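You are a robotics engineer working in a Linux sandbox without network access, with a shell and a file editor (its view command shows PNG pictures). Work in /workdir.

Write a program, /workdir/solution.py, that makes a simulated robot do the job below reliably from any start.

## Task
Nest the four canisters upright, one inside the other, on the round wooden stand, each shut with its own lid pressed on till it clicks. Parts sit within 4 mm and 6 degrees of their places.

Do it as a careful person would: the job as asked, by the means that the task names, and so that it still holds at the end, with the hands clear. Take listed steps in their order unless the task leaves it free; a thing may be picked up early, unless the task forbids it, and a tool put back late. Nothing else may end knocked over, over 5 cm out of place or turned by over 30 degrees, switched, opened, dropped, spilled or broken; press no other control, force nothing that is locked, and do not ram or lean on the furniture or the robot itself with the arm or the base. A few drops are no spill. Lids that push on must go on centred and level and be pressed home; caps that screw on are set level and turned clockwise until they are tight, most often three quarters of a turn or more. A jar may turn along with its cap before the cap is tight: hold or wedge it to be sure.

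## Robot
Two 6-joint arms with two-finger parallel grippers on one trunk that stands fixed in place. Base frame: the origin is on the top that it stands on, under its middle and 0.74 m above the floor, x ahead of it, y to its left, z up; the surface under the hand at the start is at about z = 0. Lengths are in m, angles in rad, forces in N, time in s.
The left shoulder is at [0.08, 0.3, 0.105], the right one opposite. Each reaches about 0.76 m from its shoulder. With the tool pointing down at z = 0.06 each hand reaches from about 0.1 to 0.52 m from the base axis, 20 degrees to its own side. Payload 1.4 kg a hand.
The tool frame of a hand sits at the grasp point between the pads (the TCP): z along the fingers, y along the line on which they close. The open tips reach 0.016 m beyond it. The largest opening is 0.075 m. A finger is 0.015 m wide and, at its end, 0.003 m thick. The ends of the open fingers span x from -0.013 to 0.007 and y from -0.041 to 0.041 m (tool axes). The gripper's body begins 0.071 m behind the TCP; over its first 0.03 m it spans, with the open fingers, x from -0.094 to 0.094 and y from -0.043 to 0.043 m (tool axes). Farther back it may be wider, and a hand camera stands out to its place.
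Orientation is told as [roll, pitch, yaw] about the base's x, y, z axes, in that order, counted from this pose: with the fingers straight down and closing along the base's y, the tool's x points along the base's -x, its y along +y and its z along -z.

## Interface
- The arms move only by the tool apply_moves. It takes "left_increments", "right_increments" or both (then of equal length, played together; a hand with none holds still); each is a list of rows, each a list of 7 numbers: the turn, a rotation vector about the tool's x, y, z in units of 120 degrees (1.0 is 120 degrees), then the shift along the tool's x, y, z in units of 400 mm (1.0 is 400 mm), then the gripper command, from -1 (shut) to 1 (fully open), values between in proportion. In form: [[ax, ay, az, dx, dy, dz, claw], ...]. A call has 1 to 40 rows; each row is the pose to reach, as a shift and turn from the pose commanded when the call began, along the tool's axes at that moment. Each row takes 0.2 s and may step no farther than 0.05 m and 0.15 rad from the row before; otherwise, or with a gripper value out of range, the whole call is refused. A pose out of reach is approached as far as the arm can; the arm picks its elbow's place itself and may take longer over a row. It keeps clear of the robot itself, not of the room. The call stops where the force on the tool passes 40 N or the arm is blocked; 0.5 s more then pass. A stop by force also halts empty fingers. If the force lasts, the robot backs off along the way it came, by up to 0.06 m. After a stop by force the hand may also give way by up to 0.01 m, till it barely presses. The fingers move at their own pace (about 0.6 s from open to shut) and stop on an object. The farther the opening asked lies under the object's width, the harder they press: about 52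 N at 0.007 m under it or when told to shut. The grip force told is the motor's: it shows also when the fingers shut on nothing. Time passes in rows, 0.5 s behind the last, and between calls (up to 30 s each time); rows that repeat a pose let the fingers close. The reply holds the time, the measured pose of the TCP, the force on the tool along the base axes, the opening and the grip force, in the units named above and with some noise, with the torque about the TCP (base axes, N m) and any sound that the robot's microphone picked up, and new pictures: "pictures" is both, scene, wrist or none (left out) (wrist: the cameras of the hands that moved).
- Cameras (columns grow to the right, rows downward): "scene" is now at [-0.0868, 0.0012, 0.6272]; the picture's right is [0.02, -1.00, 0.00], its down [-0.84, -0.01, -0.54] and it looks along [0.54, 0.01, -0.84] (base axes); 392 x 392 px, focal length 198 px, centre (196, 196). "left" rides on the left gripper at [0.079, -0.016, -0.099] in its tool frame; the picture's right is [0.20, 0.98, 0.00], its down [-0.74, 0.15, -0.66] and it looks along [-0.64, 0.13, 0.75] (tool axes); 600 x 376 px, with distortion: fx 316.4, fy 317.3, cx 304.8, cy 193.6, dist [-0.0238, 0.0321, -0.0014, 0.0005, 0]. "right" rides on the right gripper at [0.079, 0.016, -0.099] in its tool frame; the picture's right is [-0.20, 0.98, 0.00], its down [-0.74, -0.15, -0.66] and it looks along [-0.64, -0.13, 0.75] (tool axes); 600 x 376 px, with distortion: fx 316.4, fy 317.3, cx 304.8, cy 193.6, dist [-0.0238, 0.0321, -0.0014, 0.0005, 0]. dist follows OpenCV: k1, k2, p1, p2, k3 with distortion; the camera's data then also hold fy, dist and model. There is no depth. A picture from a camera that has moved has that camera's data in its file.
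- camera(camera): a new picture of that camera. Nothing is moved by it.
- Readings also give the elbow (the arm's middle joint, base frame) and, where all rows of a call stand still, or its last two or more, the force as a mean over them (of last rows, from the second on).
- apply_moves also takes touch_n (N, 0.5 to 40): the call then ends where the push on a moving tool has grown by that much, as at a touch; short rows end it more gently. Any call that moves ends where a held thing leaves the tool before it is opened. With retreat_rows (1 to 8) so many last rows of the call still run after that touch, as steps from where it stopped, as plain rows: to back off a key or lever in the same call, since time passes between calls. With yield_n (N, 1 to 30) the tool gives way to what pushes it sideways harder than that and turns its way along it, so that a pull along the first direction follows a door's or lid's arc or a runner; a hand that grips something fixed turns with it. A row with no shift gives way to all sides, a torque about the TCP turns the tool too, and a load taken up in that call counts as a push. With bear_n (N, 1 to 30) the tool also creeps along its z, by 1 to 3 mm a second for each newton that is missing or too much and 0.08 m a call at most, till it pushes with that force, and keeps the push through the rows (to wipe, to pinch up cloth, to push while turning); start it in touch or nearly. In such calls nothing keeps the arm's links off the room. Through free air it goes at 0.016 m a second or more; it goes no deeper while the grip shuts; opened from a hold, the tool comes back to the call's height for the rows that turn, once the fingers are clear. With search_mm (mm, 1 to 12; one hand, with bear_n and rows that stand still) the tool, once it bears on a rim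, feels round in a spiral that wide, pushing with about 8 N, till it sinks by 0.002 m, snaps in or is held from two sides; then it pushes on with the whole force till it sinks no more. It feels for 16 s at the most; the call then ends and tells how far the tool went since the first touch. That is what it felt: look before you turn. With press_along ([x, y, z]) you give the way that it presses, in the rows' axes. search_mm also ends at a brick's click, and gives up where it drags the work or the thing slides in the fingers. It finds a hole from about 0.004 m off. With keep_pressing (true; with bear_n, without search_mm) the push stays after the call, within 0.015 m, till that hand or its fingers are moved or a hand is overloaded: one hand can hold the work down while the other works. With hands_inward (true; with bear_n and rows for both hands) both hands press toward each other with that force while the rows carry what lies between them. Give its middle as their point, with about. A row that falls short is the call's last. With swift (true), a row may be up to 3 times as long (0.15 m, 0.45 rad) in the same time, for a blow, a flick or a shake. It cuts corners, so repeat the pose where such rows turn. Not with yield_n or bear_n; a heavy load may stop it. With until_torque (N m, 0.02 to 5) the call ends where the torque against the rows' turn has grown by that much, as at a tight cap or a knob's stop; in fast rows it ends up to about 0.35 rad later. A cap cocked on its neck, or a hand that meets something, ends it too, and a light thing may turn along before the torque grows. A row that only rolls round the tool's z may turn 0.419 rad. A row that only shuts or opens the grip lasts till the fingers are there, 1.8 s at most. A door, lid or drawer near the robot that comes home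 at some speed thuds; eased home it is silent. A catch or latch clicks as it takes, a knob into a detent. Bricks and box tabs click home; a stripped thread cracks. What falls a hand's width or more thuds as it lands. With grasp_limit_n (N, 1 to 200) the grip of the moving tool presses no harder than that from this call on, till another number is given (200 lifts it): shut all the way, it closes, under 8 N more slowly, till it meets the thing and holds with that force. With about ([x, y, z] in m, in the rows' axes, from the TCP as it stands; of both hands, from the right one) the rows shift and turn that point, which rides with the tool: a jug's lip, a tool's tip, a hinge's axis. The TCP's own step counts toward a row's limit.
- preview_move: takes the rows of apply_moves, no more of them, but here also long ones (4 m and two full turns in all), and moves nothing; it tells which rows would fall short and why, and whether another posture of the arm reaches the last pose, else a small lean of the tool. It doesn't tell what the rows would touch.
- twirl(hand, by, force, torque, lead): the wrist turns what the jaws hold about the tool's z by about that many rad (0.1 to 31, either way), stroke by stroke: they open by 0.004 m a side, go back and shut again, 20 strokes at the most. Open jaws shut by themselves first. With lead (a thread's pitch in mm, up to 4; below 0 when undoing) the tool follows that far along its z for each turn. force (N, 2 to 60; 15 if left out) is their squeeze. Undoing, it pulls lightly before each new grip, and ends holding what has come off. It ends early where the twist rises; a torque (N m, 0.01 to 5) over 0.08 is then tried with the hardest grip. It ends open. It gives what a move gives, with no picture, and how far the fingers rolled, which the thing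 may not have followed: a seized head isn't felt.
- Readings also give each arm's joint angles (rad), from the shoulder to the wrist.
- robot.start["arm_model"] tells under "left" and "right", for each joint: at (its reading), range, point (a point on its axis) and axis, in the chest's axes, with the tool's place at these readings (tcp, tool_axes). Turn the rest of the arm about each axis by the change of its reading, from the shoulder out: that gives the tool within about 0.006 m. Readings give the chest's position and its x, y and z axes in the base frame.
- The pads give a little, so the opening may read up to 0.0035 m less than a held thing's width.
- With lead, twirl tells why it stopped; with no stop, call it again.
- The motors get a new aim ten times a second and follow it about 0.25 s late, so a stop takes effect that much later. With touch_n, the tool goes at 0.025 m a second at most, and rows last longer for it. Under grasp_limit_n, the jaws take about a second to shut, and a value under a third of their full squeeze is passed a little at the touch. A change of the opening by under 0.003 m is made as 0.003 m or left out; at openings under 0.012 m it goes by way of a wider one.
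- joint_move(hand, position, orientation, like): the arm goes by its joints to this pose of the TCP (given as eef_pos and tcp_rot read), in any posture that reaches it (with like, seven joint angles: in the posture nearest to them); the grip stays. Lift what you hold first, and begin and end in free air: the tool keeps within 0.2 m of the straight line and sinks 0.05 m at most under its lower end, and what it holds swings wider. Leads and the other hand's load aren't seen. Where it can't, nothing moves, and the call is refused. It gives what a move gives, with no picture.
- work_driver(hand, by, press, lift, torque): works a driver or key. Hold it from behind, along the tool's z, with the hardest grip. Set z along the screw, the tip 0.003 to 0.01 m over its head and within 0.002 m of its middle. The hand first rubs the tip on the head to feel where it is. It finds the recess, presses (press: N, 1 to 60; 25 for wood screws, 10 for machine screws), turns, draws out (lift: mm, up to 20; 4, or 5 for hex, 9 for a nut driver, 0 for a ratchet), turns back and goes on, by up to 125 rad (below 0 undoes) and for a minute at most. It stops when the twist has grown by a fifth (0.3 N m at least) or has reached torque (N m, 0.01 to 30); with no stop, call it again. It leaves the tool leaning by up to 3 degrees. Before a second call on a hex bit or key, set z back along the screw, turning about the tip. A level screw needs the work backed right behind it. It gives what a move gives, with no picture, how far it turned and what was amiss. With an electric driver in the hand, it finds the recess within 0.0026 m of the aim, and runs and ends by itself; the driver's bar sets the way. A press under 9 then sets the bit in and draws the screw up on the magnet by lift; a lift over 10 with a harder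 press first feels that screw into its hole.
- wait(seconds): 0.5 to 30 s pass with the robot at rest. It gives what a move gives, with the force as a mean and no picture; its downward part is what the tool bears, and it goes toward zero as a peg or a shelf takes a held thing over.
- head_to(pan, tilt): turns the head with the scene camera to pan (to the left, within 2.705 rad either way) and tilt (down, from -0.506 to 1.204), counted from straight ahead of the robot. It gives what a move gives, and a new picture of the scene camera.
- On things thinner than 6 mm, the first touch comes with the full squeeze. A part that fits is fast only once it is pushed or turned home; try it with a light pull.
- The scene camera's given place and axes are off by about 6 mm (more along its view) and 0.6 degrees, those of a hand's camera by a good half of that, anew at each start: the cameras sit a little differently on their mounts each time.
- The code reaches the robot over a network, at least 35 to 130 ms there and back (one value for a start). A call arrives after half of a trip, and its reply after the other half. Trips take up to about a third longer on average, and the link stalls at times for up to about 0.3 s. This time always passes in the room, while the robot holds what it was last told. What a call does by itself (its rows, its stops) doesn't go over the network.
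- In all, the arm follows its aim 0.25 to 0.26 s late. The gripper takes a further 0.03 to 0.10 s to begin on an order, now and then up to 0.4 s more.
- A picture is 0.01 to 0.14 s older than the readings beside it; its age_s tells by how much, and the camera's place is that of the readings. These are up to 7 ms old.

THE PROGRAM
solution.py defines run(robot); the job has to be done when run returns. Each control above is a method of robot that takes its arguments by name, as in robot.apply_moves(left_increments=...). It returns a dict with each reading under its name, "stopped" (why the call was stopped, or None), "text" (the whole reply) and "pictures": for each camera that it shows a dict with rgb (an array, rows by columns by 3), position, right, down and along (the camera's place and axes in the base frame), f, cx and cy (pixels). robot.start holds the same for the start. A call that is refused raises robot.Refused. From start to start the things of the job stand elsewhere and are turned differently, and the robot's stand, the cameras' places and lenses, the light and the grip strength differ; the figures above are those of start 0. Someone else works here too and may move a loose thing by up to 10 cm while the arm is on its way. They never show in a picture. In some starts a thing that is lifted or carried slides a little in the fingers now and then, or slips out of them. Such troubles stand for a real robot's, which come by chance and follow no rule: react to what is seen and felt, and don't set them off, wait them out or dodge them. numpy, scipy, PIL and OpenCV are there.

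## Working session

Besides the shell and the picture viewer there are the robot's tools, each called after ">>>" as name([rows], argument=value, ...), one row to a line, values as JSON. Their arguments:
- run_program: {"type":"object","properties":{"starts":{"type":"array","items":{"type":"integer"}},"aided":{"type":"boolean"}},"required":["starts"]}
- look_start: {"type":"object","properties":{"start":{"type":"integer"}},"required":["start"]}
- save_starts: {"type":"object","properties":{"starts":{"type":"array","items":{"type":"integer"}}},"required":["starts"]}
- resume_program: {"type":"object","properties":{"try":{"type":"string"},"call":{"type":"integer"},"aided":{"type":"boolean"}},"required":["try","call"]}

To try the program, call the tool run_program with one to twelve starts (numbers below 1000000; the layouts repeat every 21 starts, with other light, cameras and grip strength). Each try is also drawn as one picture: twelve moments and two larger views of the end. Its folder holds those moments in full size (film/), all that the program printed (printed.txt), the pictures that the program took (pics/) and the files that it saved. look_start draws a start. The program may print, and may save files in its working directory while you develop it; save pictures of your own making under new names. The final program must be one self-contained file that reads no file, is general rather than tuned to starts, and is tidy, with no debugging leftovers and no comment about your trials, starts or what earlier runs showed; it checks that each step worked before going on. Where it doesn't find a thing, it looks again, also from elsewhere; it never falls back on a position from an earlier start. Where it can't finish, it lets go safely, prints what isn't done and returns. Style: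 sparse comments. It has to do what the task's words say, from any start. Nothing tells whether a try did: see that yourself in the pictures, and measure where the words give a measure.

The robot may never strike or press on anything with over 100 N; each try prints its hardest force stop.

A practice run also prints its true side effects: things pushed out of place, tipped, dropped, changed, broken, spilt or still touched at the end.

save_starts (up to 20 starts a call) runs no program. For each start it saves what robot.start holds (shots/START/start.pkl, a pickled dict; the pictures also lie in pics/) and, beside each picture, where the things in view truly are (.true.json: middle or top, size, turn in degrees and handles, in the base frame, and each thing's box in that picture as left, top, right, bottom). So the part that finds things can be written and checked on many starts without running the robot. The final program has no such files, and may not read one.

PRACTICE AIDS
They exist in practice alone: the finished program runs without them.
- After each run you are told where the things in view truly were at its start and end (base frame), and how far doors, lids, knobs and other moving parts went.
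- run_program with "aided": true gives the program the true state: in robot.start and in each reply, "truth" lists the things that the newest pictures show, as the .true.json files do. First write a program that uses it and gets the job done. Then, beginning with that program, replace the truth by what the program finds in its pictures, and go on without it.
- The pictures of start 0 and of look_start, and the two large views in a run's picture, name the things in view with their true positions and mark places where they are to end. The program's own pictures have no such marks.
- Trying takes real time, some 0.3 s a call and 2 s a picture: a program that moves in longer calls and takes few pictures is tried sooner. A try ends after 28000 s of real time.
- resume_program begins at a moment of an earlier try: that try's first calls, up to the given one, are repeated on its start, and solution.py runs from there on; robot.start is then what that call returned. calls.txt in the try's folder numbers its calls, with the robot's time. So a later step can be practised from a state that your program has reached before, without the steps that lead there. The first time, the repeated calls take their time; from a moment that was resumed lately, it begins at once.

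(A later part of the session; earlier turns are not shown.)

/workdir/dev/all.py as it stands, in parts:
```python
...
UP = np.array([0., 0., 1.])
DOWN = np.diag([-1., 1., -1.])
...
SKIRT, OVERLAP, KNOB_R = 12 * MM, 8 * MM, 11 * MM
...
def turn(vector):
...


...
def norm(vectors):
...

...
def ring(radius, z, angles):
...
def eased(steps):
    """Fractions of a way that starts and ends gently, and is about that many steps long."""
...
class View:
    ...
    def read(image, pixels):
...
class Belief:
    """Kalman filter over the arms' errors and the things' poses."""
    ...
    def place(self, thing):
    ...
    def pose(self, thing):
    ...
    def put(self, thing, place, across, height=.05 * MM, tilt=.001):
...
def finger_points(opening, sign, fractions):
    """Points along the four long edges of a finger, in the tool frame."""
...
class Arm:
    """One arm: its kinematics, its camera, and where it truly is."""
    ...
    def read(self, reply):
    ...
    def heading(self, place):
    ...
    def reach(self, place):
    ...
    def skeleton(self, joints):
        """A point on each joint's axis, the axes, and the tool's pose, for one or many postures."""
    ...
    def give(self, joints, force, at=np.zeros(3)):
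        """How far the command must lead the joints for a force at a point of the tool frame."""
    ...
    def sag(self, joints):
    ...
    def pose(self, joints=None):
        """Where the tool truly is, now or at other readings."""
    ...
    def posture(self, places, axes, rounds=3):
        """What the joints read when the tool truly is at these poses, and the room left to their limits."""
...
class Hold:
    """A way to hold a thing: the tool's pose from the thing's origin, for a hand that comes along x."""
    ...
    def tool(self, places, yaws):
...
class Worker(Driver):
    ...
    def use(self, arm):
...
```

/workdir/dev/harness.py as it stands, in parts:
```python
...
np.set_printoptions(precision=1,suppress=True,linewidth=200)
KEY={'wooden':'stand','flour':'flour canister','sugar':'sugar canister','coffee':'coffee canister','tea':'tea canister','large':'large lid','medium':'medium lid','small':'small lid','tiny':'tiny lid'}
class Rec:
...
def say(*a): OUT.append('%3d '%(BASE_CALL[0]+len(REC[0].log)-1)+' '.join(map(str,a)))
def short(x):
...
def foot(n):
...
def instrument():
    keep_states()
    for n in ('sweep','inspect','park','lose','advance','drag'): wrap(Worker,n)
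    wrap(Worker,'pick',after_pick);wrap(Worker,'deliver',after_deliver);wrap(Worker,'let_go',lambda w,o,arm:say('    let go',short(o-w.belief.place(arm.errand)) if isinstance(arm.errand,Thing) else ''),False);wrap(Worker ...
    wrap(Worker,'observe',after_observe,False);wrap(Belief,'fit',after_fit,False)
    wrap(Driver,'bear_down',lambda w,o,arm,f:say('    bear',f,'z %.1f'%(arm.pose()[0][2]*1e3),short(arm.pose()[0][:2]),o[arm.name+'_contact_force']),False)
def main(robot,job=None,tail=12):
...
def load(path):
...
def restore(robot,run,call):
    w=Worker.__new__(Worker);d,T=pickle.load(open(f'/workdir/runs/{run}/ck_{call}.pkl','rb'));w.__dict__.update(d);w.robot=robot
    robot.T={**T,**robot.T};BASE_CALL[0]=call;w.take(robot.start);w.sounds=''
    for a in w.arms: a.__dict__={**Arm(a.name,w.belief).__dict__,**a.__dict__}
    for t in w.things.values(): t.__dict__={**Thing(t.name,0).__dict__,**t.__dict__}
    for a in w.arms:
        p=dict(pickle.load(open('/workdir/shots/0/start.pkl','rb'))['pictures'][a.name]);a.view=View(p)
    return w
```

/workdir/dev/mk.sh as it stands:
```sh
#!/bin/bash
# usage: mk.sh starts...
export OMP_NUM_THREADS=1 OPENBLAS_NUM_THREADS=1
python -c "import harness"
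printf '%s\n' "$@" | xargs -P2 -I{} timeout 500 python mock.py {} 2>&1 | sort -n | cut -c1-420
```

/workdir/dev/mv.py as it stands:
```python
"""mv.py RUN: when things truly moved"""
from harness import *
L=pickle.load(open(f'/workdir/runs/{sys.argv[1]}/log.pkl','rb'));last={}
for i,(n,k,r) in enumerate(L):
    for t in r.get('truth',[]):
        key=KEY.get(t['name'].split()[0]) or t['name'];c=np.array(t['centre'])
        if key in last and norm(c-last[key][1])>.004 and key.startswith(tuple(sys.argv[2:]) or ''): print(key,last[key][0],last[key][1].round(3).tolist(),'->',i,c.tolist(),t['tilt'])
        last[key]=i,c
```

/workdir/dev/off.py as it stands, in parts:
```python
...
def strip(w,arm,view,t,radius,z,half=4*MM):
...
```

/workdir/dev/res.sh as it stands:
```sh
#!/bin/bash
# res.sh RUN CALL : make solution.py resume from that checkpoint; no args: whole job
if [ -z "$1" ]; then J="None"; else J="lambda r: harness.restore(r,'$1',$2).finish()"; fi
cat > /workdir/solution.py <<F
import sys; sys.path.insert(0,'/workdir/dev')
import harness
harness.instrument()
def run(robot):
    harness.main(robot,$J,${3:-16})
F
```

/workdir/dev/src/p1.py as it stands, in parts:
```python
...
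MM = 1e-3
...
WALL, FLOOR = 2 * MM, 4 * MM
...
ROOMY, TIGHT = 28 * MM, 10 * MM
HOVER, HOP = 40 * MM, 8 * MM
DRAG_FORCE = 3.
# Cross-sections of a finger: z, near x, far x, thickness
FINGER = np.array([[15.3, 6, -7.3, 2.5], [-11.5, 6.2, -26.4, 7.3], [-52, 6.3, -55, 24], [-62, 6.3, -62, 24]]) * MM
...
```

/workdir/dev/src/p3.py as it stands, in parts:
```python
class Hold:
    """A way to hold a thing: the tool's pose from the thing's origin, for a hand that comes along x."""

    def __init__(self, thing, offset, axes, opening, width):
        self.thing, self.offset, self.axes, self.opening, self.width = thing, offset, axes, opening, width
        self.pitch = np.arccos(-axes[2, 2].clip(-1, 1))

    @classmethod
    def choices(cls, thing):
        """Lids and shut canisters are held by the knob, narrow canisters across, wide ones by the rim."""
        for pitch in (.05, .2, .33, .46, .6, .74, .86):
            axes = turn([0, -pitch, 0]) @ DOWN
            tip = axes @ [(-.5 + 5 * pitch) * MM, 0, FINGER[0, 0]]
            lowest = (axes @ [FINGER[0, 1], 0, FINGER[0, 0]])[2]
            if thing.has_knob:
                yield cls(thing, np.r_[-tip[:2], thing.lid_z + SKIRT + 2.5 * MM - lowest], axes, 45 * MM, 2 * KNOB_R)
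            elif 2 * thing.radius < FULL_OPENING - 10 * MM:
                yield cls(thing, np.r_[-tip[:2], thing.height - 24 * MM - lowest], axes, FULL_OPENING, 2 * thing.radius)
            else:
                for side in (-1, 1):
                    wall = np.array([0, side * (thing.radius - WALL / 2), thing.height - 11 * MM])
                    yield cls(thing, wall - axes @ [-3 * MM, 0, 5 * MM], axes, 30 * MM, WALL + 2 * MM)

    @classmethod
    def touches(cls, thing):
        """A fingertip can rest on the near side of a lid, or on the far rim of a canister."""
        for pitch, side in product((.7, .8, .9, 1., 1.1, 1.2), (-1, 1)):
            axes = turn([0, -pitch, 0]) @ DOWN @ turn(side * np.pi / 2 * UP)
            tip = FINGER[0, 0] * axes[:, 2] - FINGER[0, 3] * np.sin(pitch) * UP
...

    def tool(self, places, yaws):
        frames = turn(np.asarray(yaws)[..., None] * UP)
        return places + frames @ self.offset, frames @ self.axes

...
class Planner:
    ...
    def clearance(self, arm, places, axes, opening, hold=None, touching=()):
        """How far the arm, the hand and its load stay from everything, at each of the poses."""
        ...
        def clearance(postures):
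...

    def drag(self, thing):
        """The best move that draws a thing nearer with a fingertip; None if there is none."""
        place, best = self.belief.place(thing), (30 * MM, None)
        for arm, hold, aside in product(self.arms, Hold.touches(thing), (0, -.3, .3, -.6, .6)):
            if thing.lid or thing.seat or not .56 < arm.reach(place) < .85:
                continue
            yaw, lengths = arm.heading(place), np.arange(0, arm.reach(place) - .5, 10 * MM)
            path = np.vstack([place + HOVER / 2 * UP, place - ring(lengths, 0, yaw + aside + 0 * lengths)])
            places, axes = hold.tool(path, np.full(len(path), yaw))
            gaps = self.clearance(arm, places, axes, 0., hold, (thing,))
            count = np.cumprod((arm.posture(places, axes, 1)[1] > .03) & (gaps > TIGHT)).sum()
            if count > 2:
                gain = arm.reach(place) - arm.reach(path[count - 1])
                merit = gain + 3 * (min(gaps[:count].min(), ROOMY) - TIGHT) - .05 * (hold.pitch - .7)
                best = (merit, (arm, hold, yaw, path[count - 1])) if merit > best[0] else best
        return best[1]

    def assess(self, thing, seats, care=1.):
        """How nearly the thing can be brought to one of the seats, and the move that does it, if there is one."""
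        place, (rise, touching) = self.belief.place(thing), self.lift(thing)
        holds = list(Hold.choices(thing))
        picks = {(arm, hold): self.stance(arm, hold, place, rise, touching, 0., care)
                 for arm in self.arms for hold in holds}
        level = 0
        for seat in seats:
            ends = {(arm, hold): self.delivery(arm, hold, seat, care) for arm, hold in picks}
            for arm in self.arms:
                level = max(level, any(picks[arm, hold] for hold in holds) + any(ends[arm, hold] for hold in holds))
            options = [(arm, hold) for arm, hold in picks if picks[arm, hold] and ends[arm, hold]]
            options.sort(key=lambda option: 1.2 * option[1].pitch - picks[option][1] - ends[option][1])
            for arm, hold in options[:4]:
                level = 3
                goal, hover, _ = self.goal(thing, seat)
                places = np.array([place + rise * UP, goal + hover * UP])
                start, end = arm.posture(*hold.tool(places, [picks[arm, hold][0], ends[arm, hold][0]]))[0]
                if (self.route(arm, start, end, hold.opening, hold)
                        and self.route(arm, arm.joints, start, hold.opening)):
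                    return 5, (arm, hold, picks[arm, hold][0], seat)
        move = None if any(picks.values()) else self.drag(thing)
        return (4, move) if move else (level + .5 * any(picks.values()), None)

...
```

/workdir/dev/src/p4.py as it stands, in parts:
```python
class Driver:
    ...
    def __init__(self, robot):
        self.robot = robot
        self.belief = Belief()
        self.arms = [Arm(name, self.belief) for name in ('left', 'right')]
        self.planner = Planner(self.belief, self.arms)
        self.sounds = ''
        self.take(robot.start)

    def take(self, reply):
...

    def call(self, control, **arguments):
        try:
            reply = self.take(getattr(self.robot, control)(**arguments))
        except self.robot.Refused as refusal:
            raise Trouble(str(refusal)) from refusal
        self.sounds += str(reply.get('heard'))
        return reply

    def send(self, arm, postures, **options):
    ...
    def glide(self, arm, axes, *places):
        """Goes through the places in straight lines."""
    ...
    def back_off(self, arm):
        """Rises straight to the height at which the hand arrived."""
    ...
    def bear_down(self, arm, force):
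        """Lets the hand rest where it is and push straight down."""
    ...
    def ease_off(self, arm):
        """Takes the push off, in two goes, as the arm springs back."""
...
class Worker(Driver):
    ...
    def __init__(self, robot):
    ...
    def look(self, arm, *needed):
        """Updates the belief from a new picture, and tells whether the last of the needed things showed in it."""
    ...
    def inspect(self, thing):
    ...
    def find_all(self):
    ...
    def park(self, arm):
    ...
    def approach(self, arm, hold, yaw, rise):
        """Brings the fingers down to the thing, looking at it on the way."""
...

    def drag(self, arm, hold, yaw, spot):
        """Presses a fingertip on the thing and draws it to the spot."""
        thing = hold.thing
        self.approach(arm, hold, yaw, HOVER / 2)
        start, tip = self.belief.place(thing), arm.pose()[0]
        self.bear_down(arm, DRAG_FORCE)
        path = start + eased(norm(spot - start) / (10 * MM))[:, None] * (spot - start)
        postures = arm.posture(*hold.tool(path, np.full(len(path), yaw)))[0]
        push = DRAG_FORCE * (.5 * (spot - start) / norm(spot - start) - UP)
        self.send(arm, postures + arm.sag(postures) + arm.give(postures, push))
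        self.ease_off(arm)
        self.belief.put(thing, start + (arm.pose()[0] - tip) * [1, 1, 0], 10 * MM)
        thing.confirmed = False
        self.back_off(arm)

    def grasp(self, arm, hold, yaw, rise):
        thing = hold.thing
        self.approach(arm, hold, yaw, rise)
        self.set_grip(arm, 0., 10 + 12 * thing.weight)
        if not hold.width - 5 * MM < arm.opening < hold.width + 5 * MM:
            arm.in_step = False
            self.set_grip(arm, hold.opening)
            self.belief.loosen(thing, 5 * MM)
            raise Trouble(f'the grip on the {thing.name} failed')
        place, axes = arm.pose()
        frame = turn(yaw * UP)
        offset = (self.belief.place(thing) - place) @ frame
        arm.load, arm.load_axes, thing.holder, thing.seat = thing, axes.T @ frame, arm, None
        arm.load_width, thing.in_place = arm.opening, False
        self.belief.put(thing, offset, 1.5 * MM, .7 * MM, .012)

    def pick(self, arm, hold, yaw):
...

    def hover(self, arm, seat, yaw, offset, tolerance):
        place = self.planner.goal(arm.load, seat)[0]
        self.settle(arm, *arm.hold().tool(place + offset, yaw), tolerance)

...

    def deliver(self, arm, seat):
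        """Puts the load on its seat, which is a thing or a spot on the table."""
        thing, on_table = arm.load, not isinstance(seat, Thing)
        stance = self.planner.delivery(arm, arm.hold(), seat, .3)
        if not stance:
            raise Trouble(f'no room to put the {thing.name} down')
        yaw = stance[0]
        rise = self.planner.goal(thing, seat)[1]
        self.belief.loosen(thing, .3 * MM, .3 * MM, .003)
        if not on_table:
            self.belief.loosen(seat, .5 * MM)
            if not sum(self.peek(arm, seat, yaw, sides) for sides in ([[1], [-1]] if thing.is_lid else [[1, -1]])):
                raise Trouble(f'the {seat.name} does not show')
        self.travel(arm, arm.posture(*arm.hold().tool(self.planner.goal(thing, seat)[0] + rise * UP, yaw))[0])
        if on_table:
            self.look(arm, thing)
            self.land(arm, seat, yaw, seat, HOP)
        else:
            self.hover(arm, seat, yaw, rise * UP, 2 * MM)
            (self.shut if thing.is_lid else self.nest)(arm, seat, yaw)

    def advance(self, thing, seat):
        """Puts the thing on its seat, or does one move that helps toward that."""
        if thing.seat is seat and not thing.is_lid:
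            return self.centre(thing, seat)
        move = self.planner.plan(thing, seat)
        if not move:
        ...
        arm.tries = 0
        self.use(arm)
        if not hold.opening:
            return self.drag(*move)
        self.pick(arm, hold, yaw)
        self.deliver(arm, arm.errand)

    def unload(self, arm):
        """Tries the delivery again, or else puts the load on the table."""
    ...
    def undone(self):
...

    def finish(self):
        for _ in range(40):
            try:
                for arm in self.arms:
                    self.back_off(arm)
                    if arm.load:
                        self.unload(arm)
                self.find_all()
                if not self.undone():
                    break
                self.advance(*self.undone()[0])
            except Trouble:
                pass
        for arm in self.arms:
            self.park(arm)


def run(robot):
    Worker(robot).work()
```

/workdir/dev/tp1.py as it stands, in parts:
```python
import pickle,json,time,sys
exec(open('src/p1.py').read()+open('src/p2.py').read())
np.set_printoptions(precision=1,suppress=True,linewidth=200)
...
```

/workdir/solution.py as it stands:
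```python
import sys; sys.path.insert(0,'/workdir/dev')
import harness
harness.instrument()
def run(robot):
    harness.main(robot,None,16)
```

View /workdir/runs/025_start11/film.png

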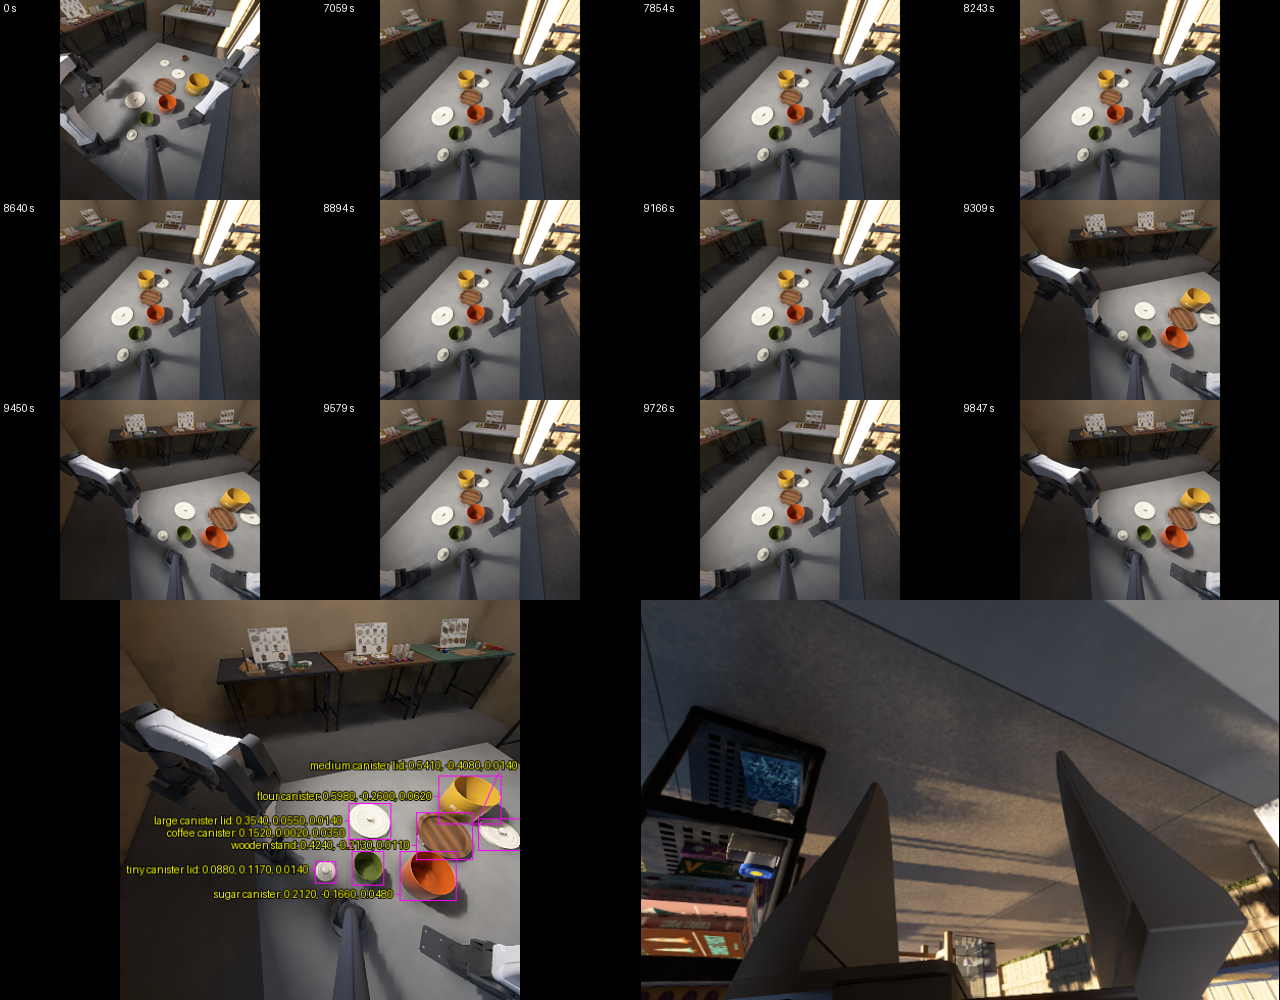

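```bash
cd /workdir/dev && python mv.py 025_start11 tea | head; python mv.py 025_start14 small | head -20; cat pics.py; grep -n "drag\|bear 3" ../runs/025_start14/notes.txt | tail -12; cat ../runs/025_start14/calls.txt | sed -n 183,200p | cut -c1-200
```

```text
tea canister 76 [0.741, -0.571, 0.021] -> 77 [0.678, -0.547, 0.029] 87
small lid 195 [0.825, -0.394, 0.014] -> 196 [0.82, -0.392, 0.014] 0
small lid 261 [0.814, -0.392, 0.014] -> 262 [0.809, -0.392, 0.014] 0
small lid 284 [0.809, -0.392, 0.014] -> 285 [0.8, -0.391, 0.014] 0
"""pics.py RUN x0,y0,x1,y1 scale cols idx... : crops of logged wrist pictures (idx = index in this run's log)"""
from harness import *
from plot import sheet
L=load(f'/workdir/runs/{sys.argv[1]}/log.pkl');x0,y0,x1,y1=map(int,sys.argv[2].split(','));s=float(sys.argv[3]);P=[]
base=int(os.environ.get('BASE',0))
for i in map(int,sys.argv[5:]):
    for c,p in L[i-base][2]['pictures'].items():
        im=cv2.resize(p['rgb'][y0:y1,x0:x1,::-1],None,fx=s,fy=s,interpolation=cv2.INTER_CUBIC).copy();cv2.putText(im,str(i),(4,14),0,.5,(0,0,255));P.append(im)
sheet(P,int(sys.argv[4]),'/workdir/dev/m0.png')
645:783 drag right small lid p0.90 y0 -0.124 [ 648.3 -373.1   -0. ]
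648:792     bear 3.0 z 21.9 [ 751.5 -386.1] [1.0, -1.1, 2.4]
665:805 drag right small lid p0.90 y0 -0.124 [ 648. -373.   -0.]
668:814     bear 3.0 z 22.3 [ 751.6 -386.5] [1.6, -0.8, 2.9]
685:826 drag right small lid p0.90 y0 -0.123 [ 648.2 -372.5   -0. ]
688:834     bear 3.0 z 22.5 [ 750.7 -385.9] [6.2, 0.0, 2.6]
705:847 drag right small lid p0.90 y0 -0.124 [ 656.9 -374.2    0. ]
708:857     bear 3.0 z 21.7 [ 752.  -385.5] [2.4, -0.6, 4.0]
725:870 drag right small lid p0.90 y0 -0.124 [ 655.7 -374.4   -0. ]
728:879     bear 3.0 z 22.0 [ 748.7 -386. ] [0.5, -0.7, 2.9]
745:892 drag right small lid p0.90 y0 -0.124 [ 655.1 -374.4   -0. ]
748:901     bear 3.0 z 21.9 [ 749.1 -386.8] [-1.8, 0.4, 1.9]
183 416.3 s apply_moves
184 417.1 s joint_move
185 418.3 s apply_moves
186 425.7 s apply_moves
187 432.9 s apply_moves
188 433.6 s apply_moves
189 435.5 s apply_moves
190 437.3 s apply_moves
191 438.1 s apply_moves
192 439.4 s apply_moves
193 441.0 s apply_moves
194 442.7 s apply_moves
195 443.7 s apply_moves
196 448.7 s apply_moves
197 449.7 s apply_moves
198 450.7 s apply_moves
199 452.4 s apply_moves
200 454.0 s apply_moves
```

```bash
cd /workdir/dev && ls ../runs/025_start14 | grep ck_; cat > x6.py <<'E'
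import sys; sys.path.insert(0,'/workdir/dev')
import harness
from harness import *
harness.instrument()
def job(r):
    w=harness.restore(r,'025_start14',184);arm=w.arms[1];lid=w.things['large lid']
    arm=w.arms[0];w.use(arm)
    for pitch,roll,opening,force in ((.5,0,0,5),(.5,0,.012,5),(.6,1.57,0,10),(.5,.5,0,5),(.2,0,0,5),(.5,0,0,10)):
        lid.confirmed=False;w.inspect(lid)
        axes=turn([0,-pitch,0])@DOWN@turn(roll*UP)
        pts=np.vstack([finger_points(opening,s,[0]).reshape(-1,3) for s in (-1,1)])@axes.T
        hold=Hold(lid,np.array([-.035,0,SKIRT])-pts[pts[:,2].argmin()],axes,opening,0)
        yaw=arm.heading(w.belief.place(lid))
        try:
            w.approach(arm,hold,yaw,.02);w.bear_down(arm,force)
            start=w.belief.place(lid);sign=1 if arm.reach(start)<.34 else -1
            d=sign*ring(1,0,np.array(yaw));t0=foot('large lid');p0=arm.pose()[0]
            for k in (1,2):
                path=start+d*.012*(k-1+eased(3)[:,None])
                P=arm.posture(*hold.tool(path,np.full(len(path),yaw)))[0]
                w.send(arm,P+arm.sag(P)+arm.give(P,force*(.5*d-UP)))
                say('=> p%.1f r%.1f o%.3f f%d'%(pitch,roll,opening,force),'tip %.1f lid %.1f'%((arm.pose()[0]-p0)@d*1e3,(foot('large lid')-t0)@d*1e3))
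            w.ease_off(arm);w.belief.put(lid,foot('large lid'),.003)
        except Trouble as e: say('=> T',e)
        w.back_off(arm)
def run(robot): harness.main(robot,job,30)
E
cp x6.py ../solution.py
```

```text
ck_103.pkl
ck_128.pkl
ck_148.pkl
ck_166.pkl
ck_168.pkl
ck_184.pkl
ck_49.pkl
ck_68.pkl
```

>>> resume_program(try="025_start14", call=184, aided=true)

```text
start 14: the program ran to its end; ended at 607 s after 94 calls; force stops 0; side effects: none; picture: runs/026_start14/film.png
truly, at the start (base frame, m): wooden stand middle [0.407, -0.159, 0.011], turned 135.0 degrees; flour canister middle [0.418, -0.505, 0.062], turned -138.0 degrees; sugar canister middle [0.243, -0.307, 0.048], turned -24.0 degrees; coffee canister middle [0.168, -0.107, 0.035], turned -57.0 degrees; tea canister middle [0.591, -0.56, 0.021], turned 138.0 degrees; large canister lid middle [0.341, 0.085, 0.014], turned 51.0 degrees; medium canister lid middle [0.612, -0.241, 0.014], turned 58.0 degrees; small canister lid middle [0.825, -0.394, 0.014], turned -131.0 degrees; tiny canister lid middle [0.195, 0.181, 0.014], turned 39.0 degrees
truly, at the end (base frame, m): wooden stand middle [0.407, -0.159, 0.011], turned 135.0 degrees; flour canister middle [0.418, -0.505, 0.062], turned -138.0 degrees; sugar canister middle [0.276, -0.341, 0.048], turned -35.0 degrees; coffee canister middle [0.169, -0.108, 0.035], turned -58.0 degrees; large canister lid middle [0.344, 0.083, 0.014], turned 51.0 degrees; medium canister lid middle [0.612, -0.241, 0.014], turned 58.0 degrees; small canister lid middle [0.825, -0.394, 0.014], turned -131.0 degrees; tiny canister lid middle [0.168, -0.109, 0.052], turned 2.0 degrees
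198 => p0.5 r0.0 o0.000 f5 tip 11.1 lid 10.0; 199 => p0.5 r0.0 o0.000 f5 tip 23.3 lid 21.4; 213 => p0.5 r0.0 o0.012 f5 tip 16.0 lid 8.6; 214 => p0.5 r0.0 o0.012 f5 tip 26.7 lid 17.8; 228 => p0.6 r1.6 o0.000 f10 tip 13.8 lid 11.8; 229 => p0.6 r1.6 o0.000 f10 tip 25.1 lid 22.6; 244 => p0.5 r0.5 o0.000 f5 tip 13.7 lid 11.4; 245 => p0.5 r0.5 o0.000 f5 tip 24.8 lid 22.0; 259 => p0.2 r0.0 o0.000 f5 tip 14.3 lid 13.6; 260 => p0.2 r0.0 o0.000 f5 tip 26.0 lid 24.2; 274 => p0.5 r0.0 o0.000 f10 tip 22.6 lid 22.2; 275 => p0.5 r0.0 o0.000 f10 tip 34.9 lid 34.2; 278 calls 95 pics 18 real 141 cpu 7
```

```bash
cd /workdir/dev && cat > x6.py <<'E'
import sys; sys.path.insert(0,'/workdir/dev')
import harness
from harness import *
harness.instrument()
RUN,CALL,NAME=open('/workdir/dev/x6.cfg').read().strip().split(',')
def job(r):
    w=harness.restore(r,RUN,int(CALL));lid=w.things[NAME]
    for k in range(3):
        mv=w.planner.drag(lid)
        if not mv: break
        arm,hold,yaw,spot=mv;w.use(arm);force=10
        try:
            w.approach(arm,hold,yaw,.02);t00=foot(NAME);w.bear_down(arm,force)
            start=w.belief.place(lid)
            d=(spot-start)/norm(spot-start);t0=foot(NAME);p0=arm.pose()[0]
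            say('=> p%.1f err'%hold.pitch,short(start-t00),short(t0-t00))
            for k in (1,2,3):
                path=start+d*.015*(k-1+eased(3)[:,None])
                P=arm.posture(*hold.tool(path,np.full(len(path),yaw)))[0]
                w.send(arm,P+arm.sag(P)+arm.give(P,force*(.5*d-UP)))
                say('=> tip %.1f z %.1f lid %.1f'%((arm.pose()[0]-p0)@d*1e3,(arm.pose()[0]-p0)[2]*1e3,(foot(NAME)-t0)@d*1e3),r.T[NAME]['tilt'])
                if arm.pose()[0][2]<p0[2]-.005: break
            w.ease_off(arm);w.belief.put(lid,foot(NAME)*[1,1,0],.003)
        except Trouble as e: say('=> T',e)
        w.back_off(arm)
        lid.confirmed=False;w.inspect(lid)
        if not lid.found: break
def run(robot): harness.main(robot,job,30)
E
cp x6.py ../solution.py; echo "025_start14,184,small lid" > x6.cfg; ls ../runs/025_start11 | grep ck_
```

```text
ck_47.pkl
ck_65.pkl
```

>>> resume_program(try="025_start14", call=184, aided=true)

```text
start 14: the program ran to its end; ended at 540 s after 56 calls; force stops 0; side effects: none; picture: runs/027_start14/film.png
truly, at the start (base frame, m): wooden stand middle [0.407, -0.159, 0.011], turned 135.0 degrees; flour canister middle [0.418, -0.505, 0.062], turned -138.0 degrees; sugar canister middle [0.243, -0.307, 0.048], turned -24.0 degrees; coffee canister middle [0.168, -0.107, 0.035], turned -57.0 degrees; tea canister middle [0.591, -0.56, 0.021], turned 138.0 degrees; large canister lid middle [0.341, 0.085, 0.014], turned 51.0 degrees; medium canister lid middle [0.612, -0.241, 0.014], turned 58.0 degrees; small canister lid middle [0.825, -0.394, 0.014], turned -131.0 degrees; tiny canister lid middle [0.195, 0.181, 0.014], turned 39.0 degrees
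truly, at the end (base frame, m): wooden stand middle [0.407, -0.159, 0.011], turned 135.0 degrees; flour canister middle [0.418, -0.505, 0.062], turned -138.0 degrees; sugar canister middle [0.276, -0.341, 0.048], turned -35.0 degrees; coffee canister middle [0.169, -0.108, 0.035], turned -58.0 degrees; large canister lid middle [0.341, 0.085, 0.014], turned 51.0 degrees; medium canister lid middle [0.612, -0.241, 0.014], turned 58.0 degrees; small canister lid middle [0.702, -0.368, 0.014], turned -130.0 degrees; tiny canister lid middle [0.168, -0.109, 0.052], turned 2.0 degrees
195 => p1.1 err [ 6.1 -0. -0. ] [0. 0. 0.]; 196 => tip 14.9 z -0.3 lid 13.0 0; 197 => tip 29.9 z -0.1 lid 27.3 0; 198 => tip 45.2 z -0.2 lid 42.5 0; 213 => p0.8 err [ 6.5 -0.3 0. ] [0. 0. 0.]; 214 => tip 15.4 z -1.5 lid 12.0 0; 215 => tip 30.0 z -1.3 lid 25.1 0; 216 => tip 44.5 z -1.2 lid 39.0 0; 231 => p0.7 err [ 4.5 -3. -0. ] [0. 0. 0.]; 232 => tip 15.0 z -0.9 lid 14.1 0; 233 => tip 30.1 z -0.8 lid 28.4 0; 234 => tip 44.7 z -1.0 lid 42.5 0; 240 calls 57 pics 9 real 95 cpu 5
```

```bash
cd /workdir/dev && echo "025_start11,65,tea canister" > x6.cfg
```

```text
(no output)
```

>>> resume_program(try="025_start11", call=65, aided=true)

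```text
start 11: the program ran to its end; ended at 236 s after 33 calls; force stops 1, the hardest at 44 N; side effects: grey table is still touched; picture: runs/028_start11/film.png
truly, at the start (base frame, m): wooden stand middle [0.424, -0.213, 0.011], turned -137.0 degrees; flour canister middle [0.312, -0.459, 0.062], turned -140.0 degrees; sugar canister middle [0.212, -0.166, 0.048], turned 138.0 degrees; coffee canister middle [0.152, 0.002, 0.035], turned 163.0 degrees; tea canister middle [0.741, -0.571, 0.021], turned -26.0 degrees; large canister lid middle [0.354, 0.055, 0.014], turned 15.0 degrees; medium canister lid middle [0.541, -0.408, 0.014], turned -42.0 degrees; small canister lid middle [0.745, -0.333, 0.014], turned 166.0 degrees; tiny canister lid middle [0.088, 0.117, 0.014], turned 87.0 degrees
truly, at the end (base frame, m): wooden stand middle [0.424, -0.213, 0.011], turned -137.0 degrees; flour canister middle [0.598, -0.26, 0.062], turned -100.0 degrees; sugar canister middle [0.212, -0.166, 0.048], turned 138.0 degrees; coffee canister middle [0.152, 0.002, 0.035], turned 163.0 degrees; tea canister middle [0.678, -0.716, 0.029], turned 97.0 degrees; large canister lid middle [0.354, 0.055, 0.014], turned 15.0 degrees; medium canister lid middle [0.541, -0.408, 0.014], turned -42.0 degrees; tiny canister lid middle [0.088, 0.117, 0.014], turned 87.0 degrees
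76 => p1.2 err [-3.6 -3.5 0. ] [ 2. 1. -1.]; 77 => tip 15.2 z -0.2 lid 9.1 1; 78 => tip 29.5 z -0.3 lid 23.3 1; 79 => tip 44.5 z 0.0 lid 38.3 1; 94 => p1.0 err [-1.6 -1.9 0. ] [0. 0. 0.]; 95 => tip 18.3 z 0.1 lid 12.1 1; 96 => tip 38.9 z -1.9 lid 23.8 18; 97 ! stopped in row 5 (right hand): the force on the tool passed its limit at 44 N (the readings are from afte; 97 => T stopped in row 5 (right hand): the force on the tool passed its limit at 44 N (the readings are from a; 98 ! stopped in row 10 (right hand): the arm was blocked (hand on something outside); the commanded pose is no; 98 Traceback send:1077 < drive:1103 < glide:1120 < back_off:1151 < job:25 < main:97 Trouble('stopped in row 10; 98 calls 34 pics 5 real 39 cpu 2
```

```bash
cd /workdir/dev && python - <<'E'
from harness import *
L=load('/workdir/runs/028_start11/log.pkl')
B=Belief();arm=Arm('right',B)
np.set_printoptions(precision=3)
for i in range(28,len(L)):
    n,k,r=L[i];arm.read(r)
    rows=np.array(k.get('right_increments',[[0]*7]))
    print(i+65,n,len(rows),'last',rows[-1][:3]*2.094,rows[-1][3:6]*.4,'\n    pos',r['right_eef_pos'],r['right_tcp_rot'],r['right_contact_force'],arm.joints,r['stopped'])
E
```

```text
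93 apply_moves 3 last [-0.005 -0.     0.001] [-0.     0.007  0.004] 
    pos [0.705, -0.5879, 0.0547] [-1.014, -0.014, 1.171] [-0.8, -0.5, 0.6] [-0.349  1.094  0.891  0.142  1.606 -1.532] None
94 apply_moves 5 last [-0.332 -0.004  0.031] [0.001 0.12  0.012] 
    pos [0.7025, -0.5875, 0.0475] [-0.99, -0.018, 1.169] [-3.0, 0.3, 9.1] [-0.35   1.101  0.887  0.164  1.604 -1.528] None
95 apply_moves 5 last [-0.056  0.053  0.024] [ 0.022  0.025 -0.014] 
    pos [0.6835, -0.596, 0.0476] [-0.997, -0.008, 1.136] [6.6, -2.1, 7.5] [-0.367  1.025  1.041  0.079  1.623 -1.527] None
96 apply_moves 5 last [ 0.001 -0.001  0.002] [ 0.005  0.011 -0.01 ] 
    pos [0.663, -0.5966, 0.0455] [-0.972, -0.003, 1.117] [4.1, -1.4, 8.7] [-0.376  0.952  1.169  0.05   1.633 -1.525] None
97 apply_moves 5 last [ 0.001 -0.001  0.002] [ 0.005  0.011 -0.01 ] 
    pos [0.6242, -0.5963, 0.0133] [-0.848, 0.105, 1.091] [8.5, 0.9, 0.6] [-0.377  0.91   1.308  0.08   1.717 -1.581] stopped in row 5 (right hand): the force on the tool passed its limit at 44 N (the readings are from after the stop); the commanded pose is now the measured one
98 apply_moves 10 last [-0.013 -0.001 -0.004] [ 0.004 -0.038 -0.034] 
    pos [0.625, -0.5963, 0.0145] [-0.799, 0.148, 1.102] [-4.6, 6.5, 6.3] [-0.37   0.933  1.234  0.18   1.745 -1.608] stopped in row 10 (right hand): the arm was blocked (hand on something outside); the commanded pose is now the measured one
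```

View /workdir/runs/028_start11/film.png

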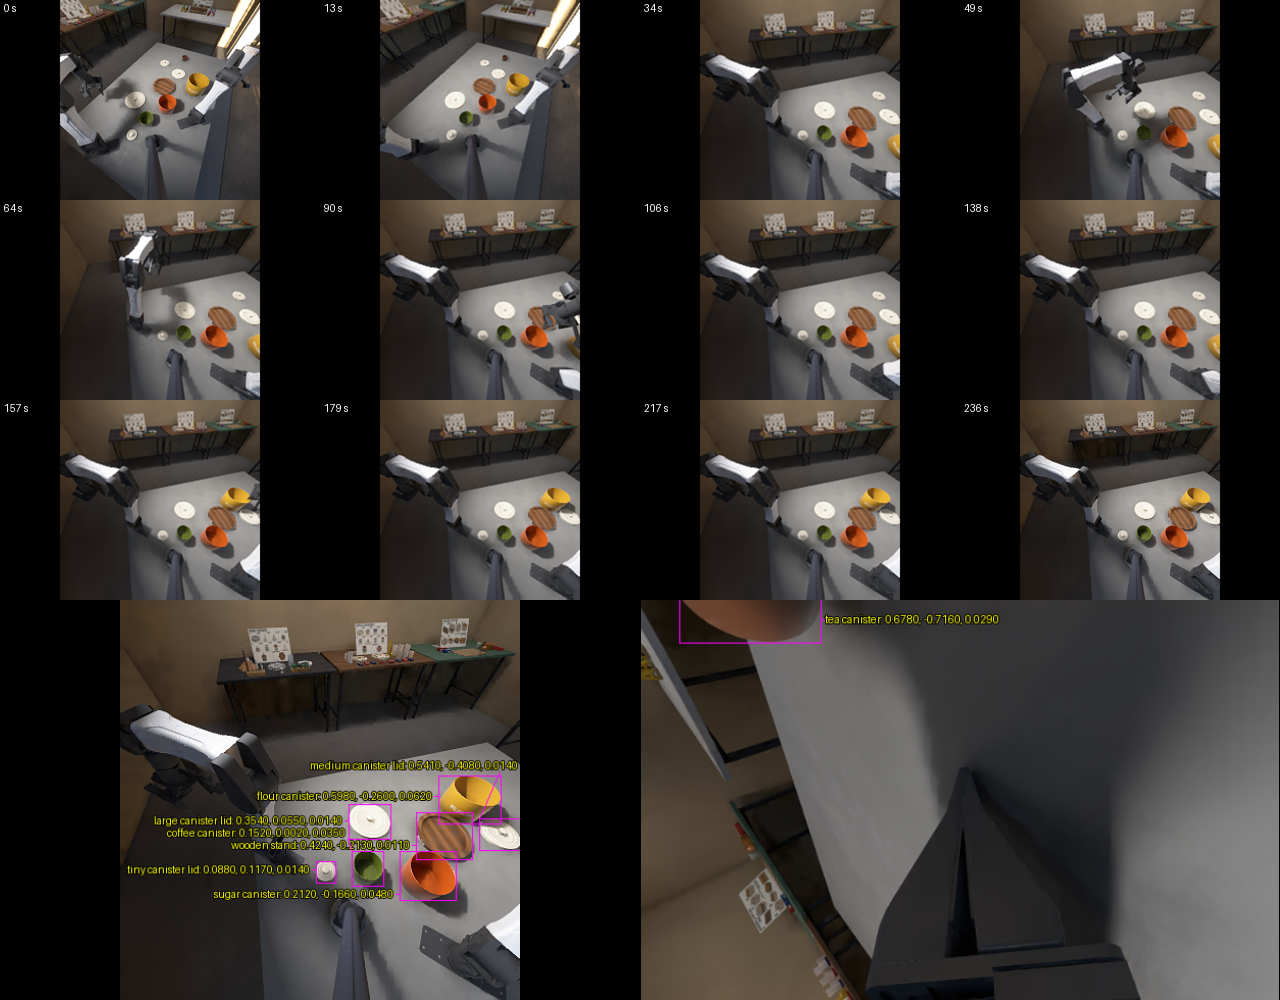

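```bash
cd /workdir/dev && cat > x7.py <<'E'
import sys; sys.path.insert(0,'/workdir/dev')
import harness
from harness import *
def run(robot):
    np.set_printoptions(precision=3)
    B=Belief();arm=Arm('right',B)
    def show(tag,r): arm.read(r);print(tag,r['right_eef_pos'],r['right_tcp_rot'],r['right_contact_force'],arm.joints,str(r['stopped'])[:70])
    show('start',robot.start)
    show('wait',robot.wait(seconds=2))
    show('still',robot.apply_moves(right_increments=[[0,0,0,0,0,0,-1]]*4))
    for k in range(6):
        ax=arm.skeleton(arm.joints)[2][1];up=ax.T@UP*.012/.4
        show('up',robot.apply_moves(right_increments=[[0,0,0,*up,-1]]*3))
E
cp x7.py ../solution.py
```

```text
(no output)
```

>>> resume_program(try="028_start11", call=97, aided=true)

```text
start 11: the program ran to its end; ended at 244 s after 8 calls; force stops 1, the hardest at 44 N; side effects: none; picture: runs/029_start11/film.png
truly, at the start (base frame, m): wooden stand middle [0.424, -0.213, 0.011], turned -137.0 degrees; flour canister middle [0.312, -0.459, 0.062], turned -140.0 degrees; sugar canister middle [0.212, -0.166, 0.048], turned 138.0 degrees; coffee canister middle [0.152, 0.002, 0.035], turned 163.0 degrees; tea canister middle [0.741, -0.571, 0.021], turned -26.0 degrees; large canister lid middle [0.354, 0.055, 0.014], turned 15.0 degrees; medium canister lid middle [0.541, -0.408, 0.014], turned -42.0 degrees; small canister lid middle [0.745, -0.333, 0.014], turned 166.0 degrees; tiny canister lid middle [0.088, 0.117, 0.014], turned 87.0 degrees
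truly, at the end (base frame, m): wooden stand middle [0.424, -0.213, 0.011], turned -137.0 degrees; flour canister middle [0.598, -0.26, 0.062], turned -100.0 degrees; sugar canister middle [0.212, -0.166, 0.048], turned 138.0 degrees; coffee canister middle [0.152, 0.002, 0.035], turned 163.0 degrees; tea canister middle [0.678, -0.716, 0.029], turned 97.0 degrees; large canister lid middle [0.354, 0.055, 0.014], turned 15.0 degrees; medium canister lid middle [0.541, -0.408, 0.014], turned -42.0 degrees; tiny canister lid middle [0.088, 0.117, 0.014], turned 87.0 degrees
start [0.6242, -0.5961, 0.0134] [-0.848, 0.104, 1.091] [8.9, 0.5, -0.4] [-0.377  0.909  1.308  0.081  1.717 -1.58 ] stopped in row 5 (right hand): the force on the tool passed its limit 
wait [0.6243, -0.5962, 0.0135] [-0.846, 0.119, 1.096] [6.7, 1.5, 0.2] [-0.375  0.911  1.307  0.082  1.724 -1.594] None
still [0.6243, -0.5962, 0.0136] [-0.847, 0.124, 1.1] [5.9, 2.4, -0.7] [-0.375  0.91   1.31   0.078  1.725 -1.6  ] None
up [0.6244, -0.5962, 0.0142] [-0.843, 0.126, 1.101] [8.1, 0.4, -4.1] [-0.375  0.911  1.304  0.087  1.726 -1.601] None
up [0.6244, -0.5964, 0.0149] [-0.836, 0.119, 1.107] [11.3, -0.8, -8.1] [-0.378  0.91   1.296  0.103  1.714 -1.601] None
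up [0.6248, -0.5961, 0.0143] [-0.826, 0.183, 1.111] [6.8, 1.9, -0.7] [-0.365  0.923  1.283  0.112  1.764 -1.641] stopped in row 3 (right hand): the arm was blocked (hand on something 
up [0.6249, -0.5962, 0.015] [-0.824, 0.187, 1.115] [7.4, 0.8, -4.7] [-0.365  0.922  1.281  0.116  1.764 -1.647] None
up [0.6249, -0.5962, 0.0157] [-0.817, 0.178, 1.119] [9.7, -0.8, -8.6] [-0.368  0.921  1.272  0.132  1.754 -1.643] None
up [0.6235, -0.5978, 0.034] [-0.806, 0.122, 1.117] [0.8, -0.5, -2.6] [-0.382  0.889  1.233  0.215  1.707 -1.609] None
```

```bash
cd /workdir/dev && python - <<'E'
p=open('src/p3.py').read()
a=p.index("    @classmethod\n    def touches");b=p.index("    def tool(self")
p=p[:a]+'''    @classmethod
    def far_choices(cls, thing):
        """The hand reaches farthest on its side: a fingertip rests on a lid, or the fingers pinch a near wall."""
        for pitch, side in product((.7, .8, .9, 1., 1.1, 1.2), (-1, 1)):
            lean = turn([0, -pitch, 0])
            axes = lean @ DOWN @ turn(side * np.pi / 2 * UP)
            if thing.is_lid:
                tip = lean @ [-FINGER[0, 3], 0, -FINGER[0, 0]]
                yield cls(thing, [-.66 * thing.radius, 0, SKIRT] - tip, axes, 0., 0.)
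            elif not thing.lid:
                rim = lean @ [10 * MM, 0, (23 * np.cos(pitch) - 3) * MM / np.sin(pitch) - FINGER[0, 0]]
                yield cls(thing, [-thing.radius, 0, thing.height] - rim, axes, 26 * MM, WALL + 2 * MM, True)

'''+p[b:]
p=p.replace('''    def __init__(self, thing, offset, axes, opening, width):
        self.thing, self.offset, self.axes, self.opening, self.width = thing, offset, axes, opening, width
''','''    def __init__(self, thing, offset, axes, opening, width, tips=False):
        self.thing, self.offset, self.axes = thing, offset, axes
        self.opening, self.width, self.tips = opening, width, tips
''')
a=p.index("    def drag(self");b=p.index("    def assess(")
p=p[:a]+'''    def drag(self, thing):
        """The best move that draws a far thing nearer; None if there is none."""
        place, best = self.belief.place(thing), (30 * MM, None)
        for arm, hold, aside in product(self.arms, Hold.far_choices(thing), (0, -.3, .3, -.6, .6)):
            if thing.seat or not .56 < arm.reach(place) < .87:
                continue
            yaw, lengths = arm.heading(place), np.arange(0, .125 if thing.is_lid else .3, 10 * MM)
            path = np.vstack([place + HOVER / 2 * UP, place - ring(lengths, 0, yaw + aside + 0 * lengths)])
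            places, axes = hold.tool(path, np.full(len(path), yaw))
            gaps = self.clearance(arm, places, axes, hold.opening, hold, (thing,))
            usable = (arm.posture(places, axes, 1)[1] > .03) & (gaps > TIGHT) & (arm.reach(path) > .5)
            count = np.cumprod(usable).sum()
            if count > 2 and (thing.is_lid or arm.reach(path[count - 1]) < .55):
                gain = arm.reach(place) - arm.reach(path[count - 1])
                merit = gain + 3 * (min(gaps[:count].min(), ROOMY) - TIGHT) - .05 * (hold.pitch - .7)
                best = (merit, (arm, hold, yaw, path[count - 1])) if merit > best[0] else best
        return best[1]

'''+p[b:]
open('src/p3.py','w').write(p)
p=open('src/p1.py').read()
p=p.replace("DRAG_FORCE = 3.","DRAG_FORCE = 10.")
open('src/p1.py','w').write(p)
p=open('src/p4.py').read()
p=p.replace('''        """Presses a fingertip on the thing and draws it to the spot."""''','''        """Presses a fingertip on a lid and draws it to the spot."""''')
p=p.replace('''        offset = (self.belief.place(thing) - place) @ frame
''','''        offset, doubt = (self.belief.place(thing) - place) @ frame, (1.5 * MM, .7 * MM, .012)
        if hold.tips:
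            frame, doubt = frame @ turn([0, -hold.pitch, 0]), (3 * MM, 6 * MM, .06)
            offset = np.array([thing.radius - WALL / 2, 0, 4 * MM - thing.height])
''')
p=p.replace("self.belief.put(thing, offset, 1.5 * MM, .7 * MM, .012)","self.belief.put(thing, offset, *doubt)")
p=p.replace('''    def hover(self''','''    def fetch(self, arm, hold, yaw, spot):
        """The pinch tips a far canister toward the hand, which rights it once it is near enough."""
        self.grasp(arm, hold, yaw, HOVER / 2)
        place, axes = hold.tool(spot + HOVER / 2 * UP, yaw)
        self.glide(arm, axes, place)
        self.glide(arm, turn(ring(hold.pitch - .28, 0, yaw + np.pi / 2)) @ axes, place + HOVER / 2 * UP)
        self.look(arm, hold.thing)

    def hover(self''')
p=p.replace('''        if not hold.opening:
            return self.drag(*move)
        self.pick(arm, hold, yaw)
        self.deliver(arm, arm.errand)
''','''        if hold.tips:
            self.fetch(*move)
        elif not hold.opening:
            self.drag(*move)
        else:
            self.pick(arm, hold, yaw)
            self.deliver(arm, arm.errand)
''')
a=p.index("    def finish(self)");b=p.index("def run(robot)")
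p=p[:a]+'''    def finish(self):
        troubles = []
        for _ in range(60):
            try:
                for arm in self.arms:
                    self.back_off(arm)
                    if arm.load:
                        self.unload(arm)
                self.find_all()
                if not self.undone():
                    break
                self.advance(*self.undone()[0])
            except Trouble as trouble:
                troubles.append(str(trouble))
            if self.calls > MOST_CALLS or troubles.count(troubles and troubles[-1]) > 5:
                break
        for arm in self.arms:
            self.park(arm)


'''+p[b:]
p=p.replace("        self.sounds = ''\n        self.take(robot.start)","        self.sounds, self.calls = '', 0\n        self.take(robot.start)")
p=p.replace("    def call(self, control, **arguments):\n","    def call(self, control, **arguments):\n        self.calls += 1\n")
open('src/p4.py','w').write(p)
p=open('src/p1.py').read()
p=p.replace("DRAG_FORCE = 10.\n","DRAG_FORCE = 10.\nMOST_CALLS = 800\n")
open('src/p1.py','w').write(p)
p=open('harness.py').read()
p=p.replace("'advance','drag')","'advance','drag','fetch')").replace("w.sounds=''","w.sounds='';w.calls=call;w.planner.__dict__.setdefault('steepest',1.)")
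open('harness.py','w').write(p)
p=open('mock.py').read()
p=p.replace("    def deliver(s","    def fetch(s,*a): super().fetch(*a);s.notes[-1]+='FETCH'\n    def deliver(s")
open('mock.py','w').write(p)
E
./mk.sh 5 10 11 14 60 67 32 53 74
```

```text
5 OK   r:tea/0.05>(0.32,0.00) l:tin/0.20 l:tea/0.20 r:sma/0.46>(0.34,0.02) l:sma/0.05 l:cof/0.33 r:med/0.05 r:flo/0.20 r:sug/0.60 l:DRAG lar/0.70>(0.57,0.05) l:lar/0.60>(0.28,0.02) r:lar/0.33 14s
10 OK   r:tea/0.05>(0.22,0.04) l:tin/0.05 l:tea/0.05 r:DRAG sma/0.70>(0.54,-0.57) r:sma/0.60 r:cof/0.46 r:med/0.46 r:flo/0.20 r:sug/0.60 r:lar/0.60 12s
11 OK   r:tea/0.90FETCH>(0.44,-0.36) r:tin/0.60 r:tea/0.05 r:DRAG sma/0.70>(0.63,-0.29) r:sma/0.60 r:cof/0.33 r:med/0.33 r:flo/0.20 r:sug/0.60 r:lar/0.33 14s
14 OK   r:tea/0.74>(0.18,0.04) l:tin/0.05 r:tea/0.05 r:sug/0.05>(0.16,0.06) r:DRAG sma/1.10>(0.72,-0.34) r:DRAG sma/0.70>(0.63,-0.37) r:sma/0.60 l:cof/0.33 r:med/0.46 r:flo/0.20 r:sug/0.60 r:lar/0.33 20s
32 OK  lar r:tea/0.90FETCH>(0.44,-0.36) r:tin/0.60 r:tea/0.05 r:DRAG sma/0.70>(0.63,-0.29) r:sma/0.60 r:cof/0.33 r:med/0.33 r:flo/0.20 r:sug/0.60 r:lar/0.33 14s
53 OK  sma r:tea/0.90FETCH>(0.44,-0.36) r:tin/0.60 r:tea/0.05 r:DRAG sma/0.80>(0.66,-0.35) r:sma/0.74>(0.22,0.16) l:sma/0.05 r:cof/0.33 r:med/0.33 r:flo/0.20 r:sug/0.60 r:lar/0.33 15s
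60 OK  sug r:tin/0.46 r:tea/0.46 r:sma/0.33 r:sug/0.70FETCH>(0.30,0.02) r:cof/0.33 r:med/0.20 r:flo/0.46 r:sug/0.60 r:lar/0.20 14s
67 OK  sma r:tea/0.74>(0.44,0.12) l:tin/0.05 l:tea/0.20 r:DRAG sma/0.70>(0.62,-0.22) r:sma/0.60 l:cof/0.46 r:med/0.60 r:flo/0.20 r:sug/0.60 r:lar/0.20 12s
74 OK  lar r:tea/0.90FETCH>(0.30,-0.02) l:tin/0.05 r:tea/0.05 r:DRAG sma/0.70>(0.63,-0.29) r:sma/0.60 r:cof/0.33 r:med/0.33 r:flo/0.20 r:sug/0.60 r:lar/0.46 13s
```

```bash
cd /workdir/dev && ./res.sh 025_start11 47
```

```text
(no output)
```

>>> resume_program(try="025_start11", call=47, aided=true)

```text
start 11: the program ran to its end; ended at 935 s after 375 calls; force stops 0; side effects: none; picture: runs/030_start11/film.png
truly, at the start (base frame, m): wooden stand middle [0.424, -0.213, 0.011], turned -137.0 degrees; flour canister middle [0.312, -0.459, 0.062], turned -140.0 degrees; sugar canister middle [0.212, -0.166, 0.048], turned 138.0 degrees; coffee canister middle [0.152, 0.002, 0.035], turned 163.0 degrees; tea canister middle [0.741, -0.571, 0.021], turned -26.0 degrees; large canister lid middle [0.354, 0.055, 0.014], turned 15.0 degrees; medium canister lid middle [0.541, -0.408, 0.014], turned -42.0 degrees; small canister lid middle [0.745, -0.333, 0.014], turned 166.0 degrees; tiny canister lid middle [0.088, 0.117, 0.014], turned 87.0 degrees
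truly, at the end (base frame, m): wooden stand middle [0.423, -0.213, 0.011], turned -137.0 degrees; flour canister middle [0.423, -0.214, 0.072], turned -93.0 degrees; large canister lid middle [0.423, -0.214, 0.139], turned -22.0 degrees
57 T fetch the tea slipped out; 117 T deliver the tiny lid did not click; 119 T deliver the hand is held up; 122 T deliver the tea is not where it was; 189 => tea [0. 1. 4.] nudges 0; 280 => coffee [ 1. -2. 4.] nudges 1; 341 => flour [ 1. 0. 10.] nudges 0; 384 => sugar [-1. -1. 4.] nudges 1; 422 calls 376 pics 73 real 545 cpu 44
```

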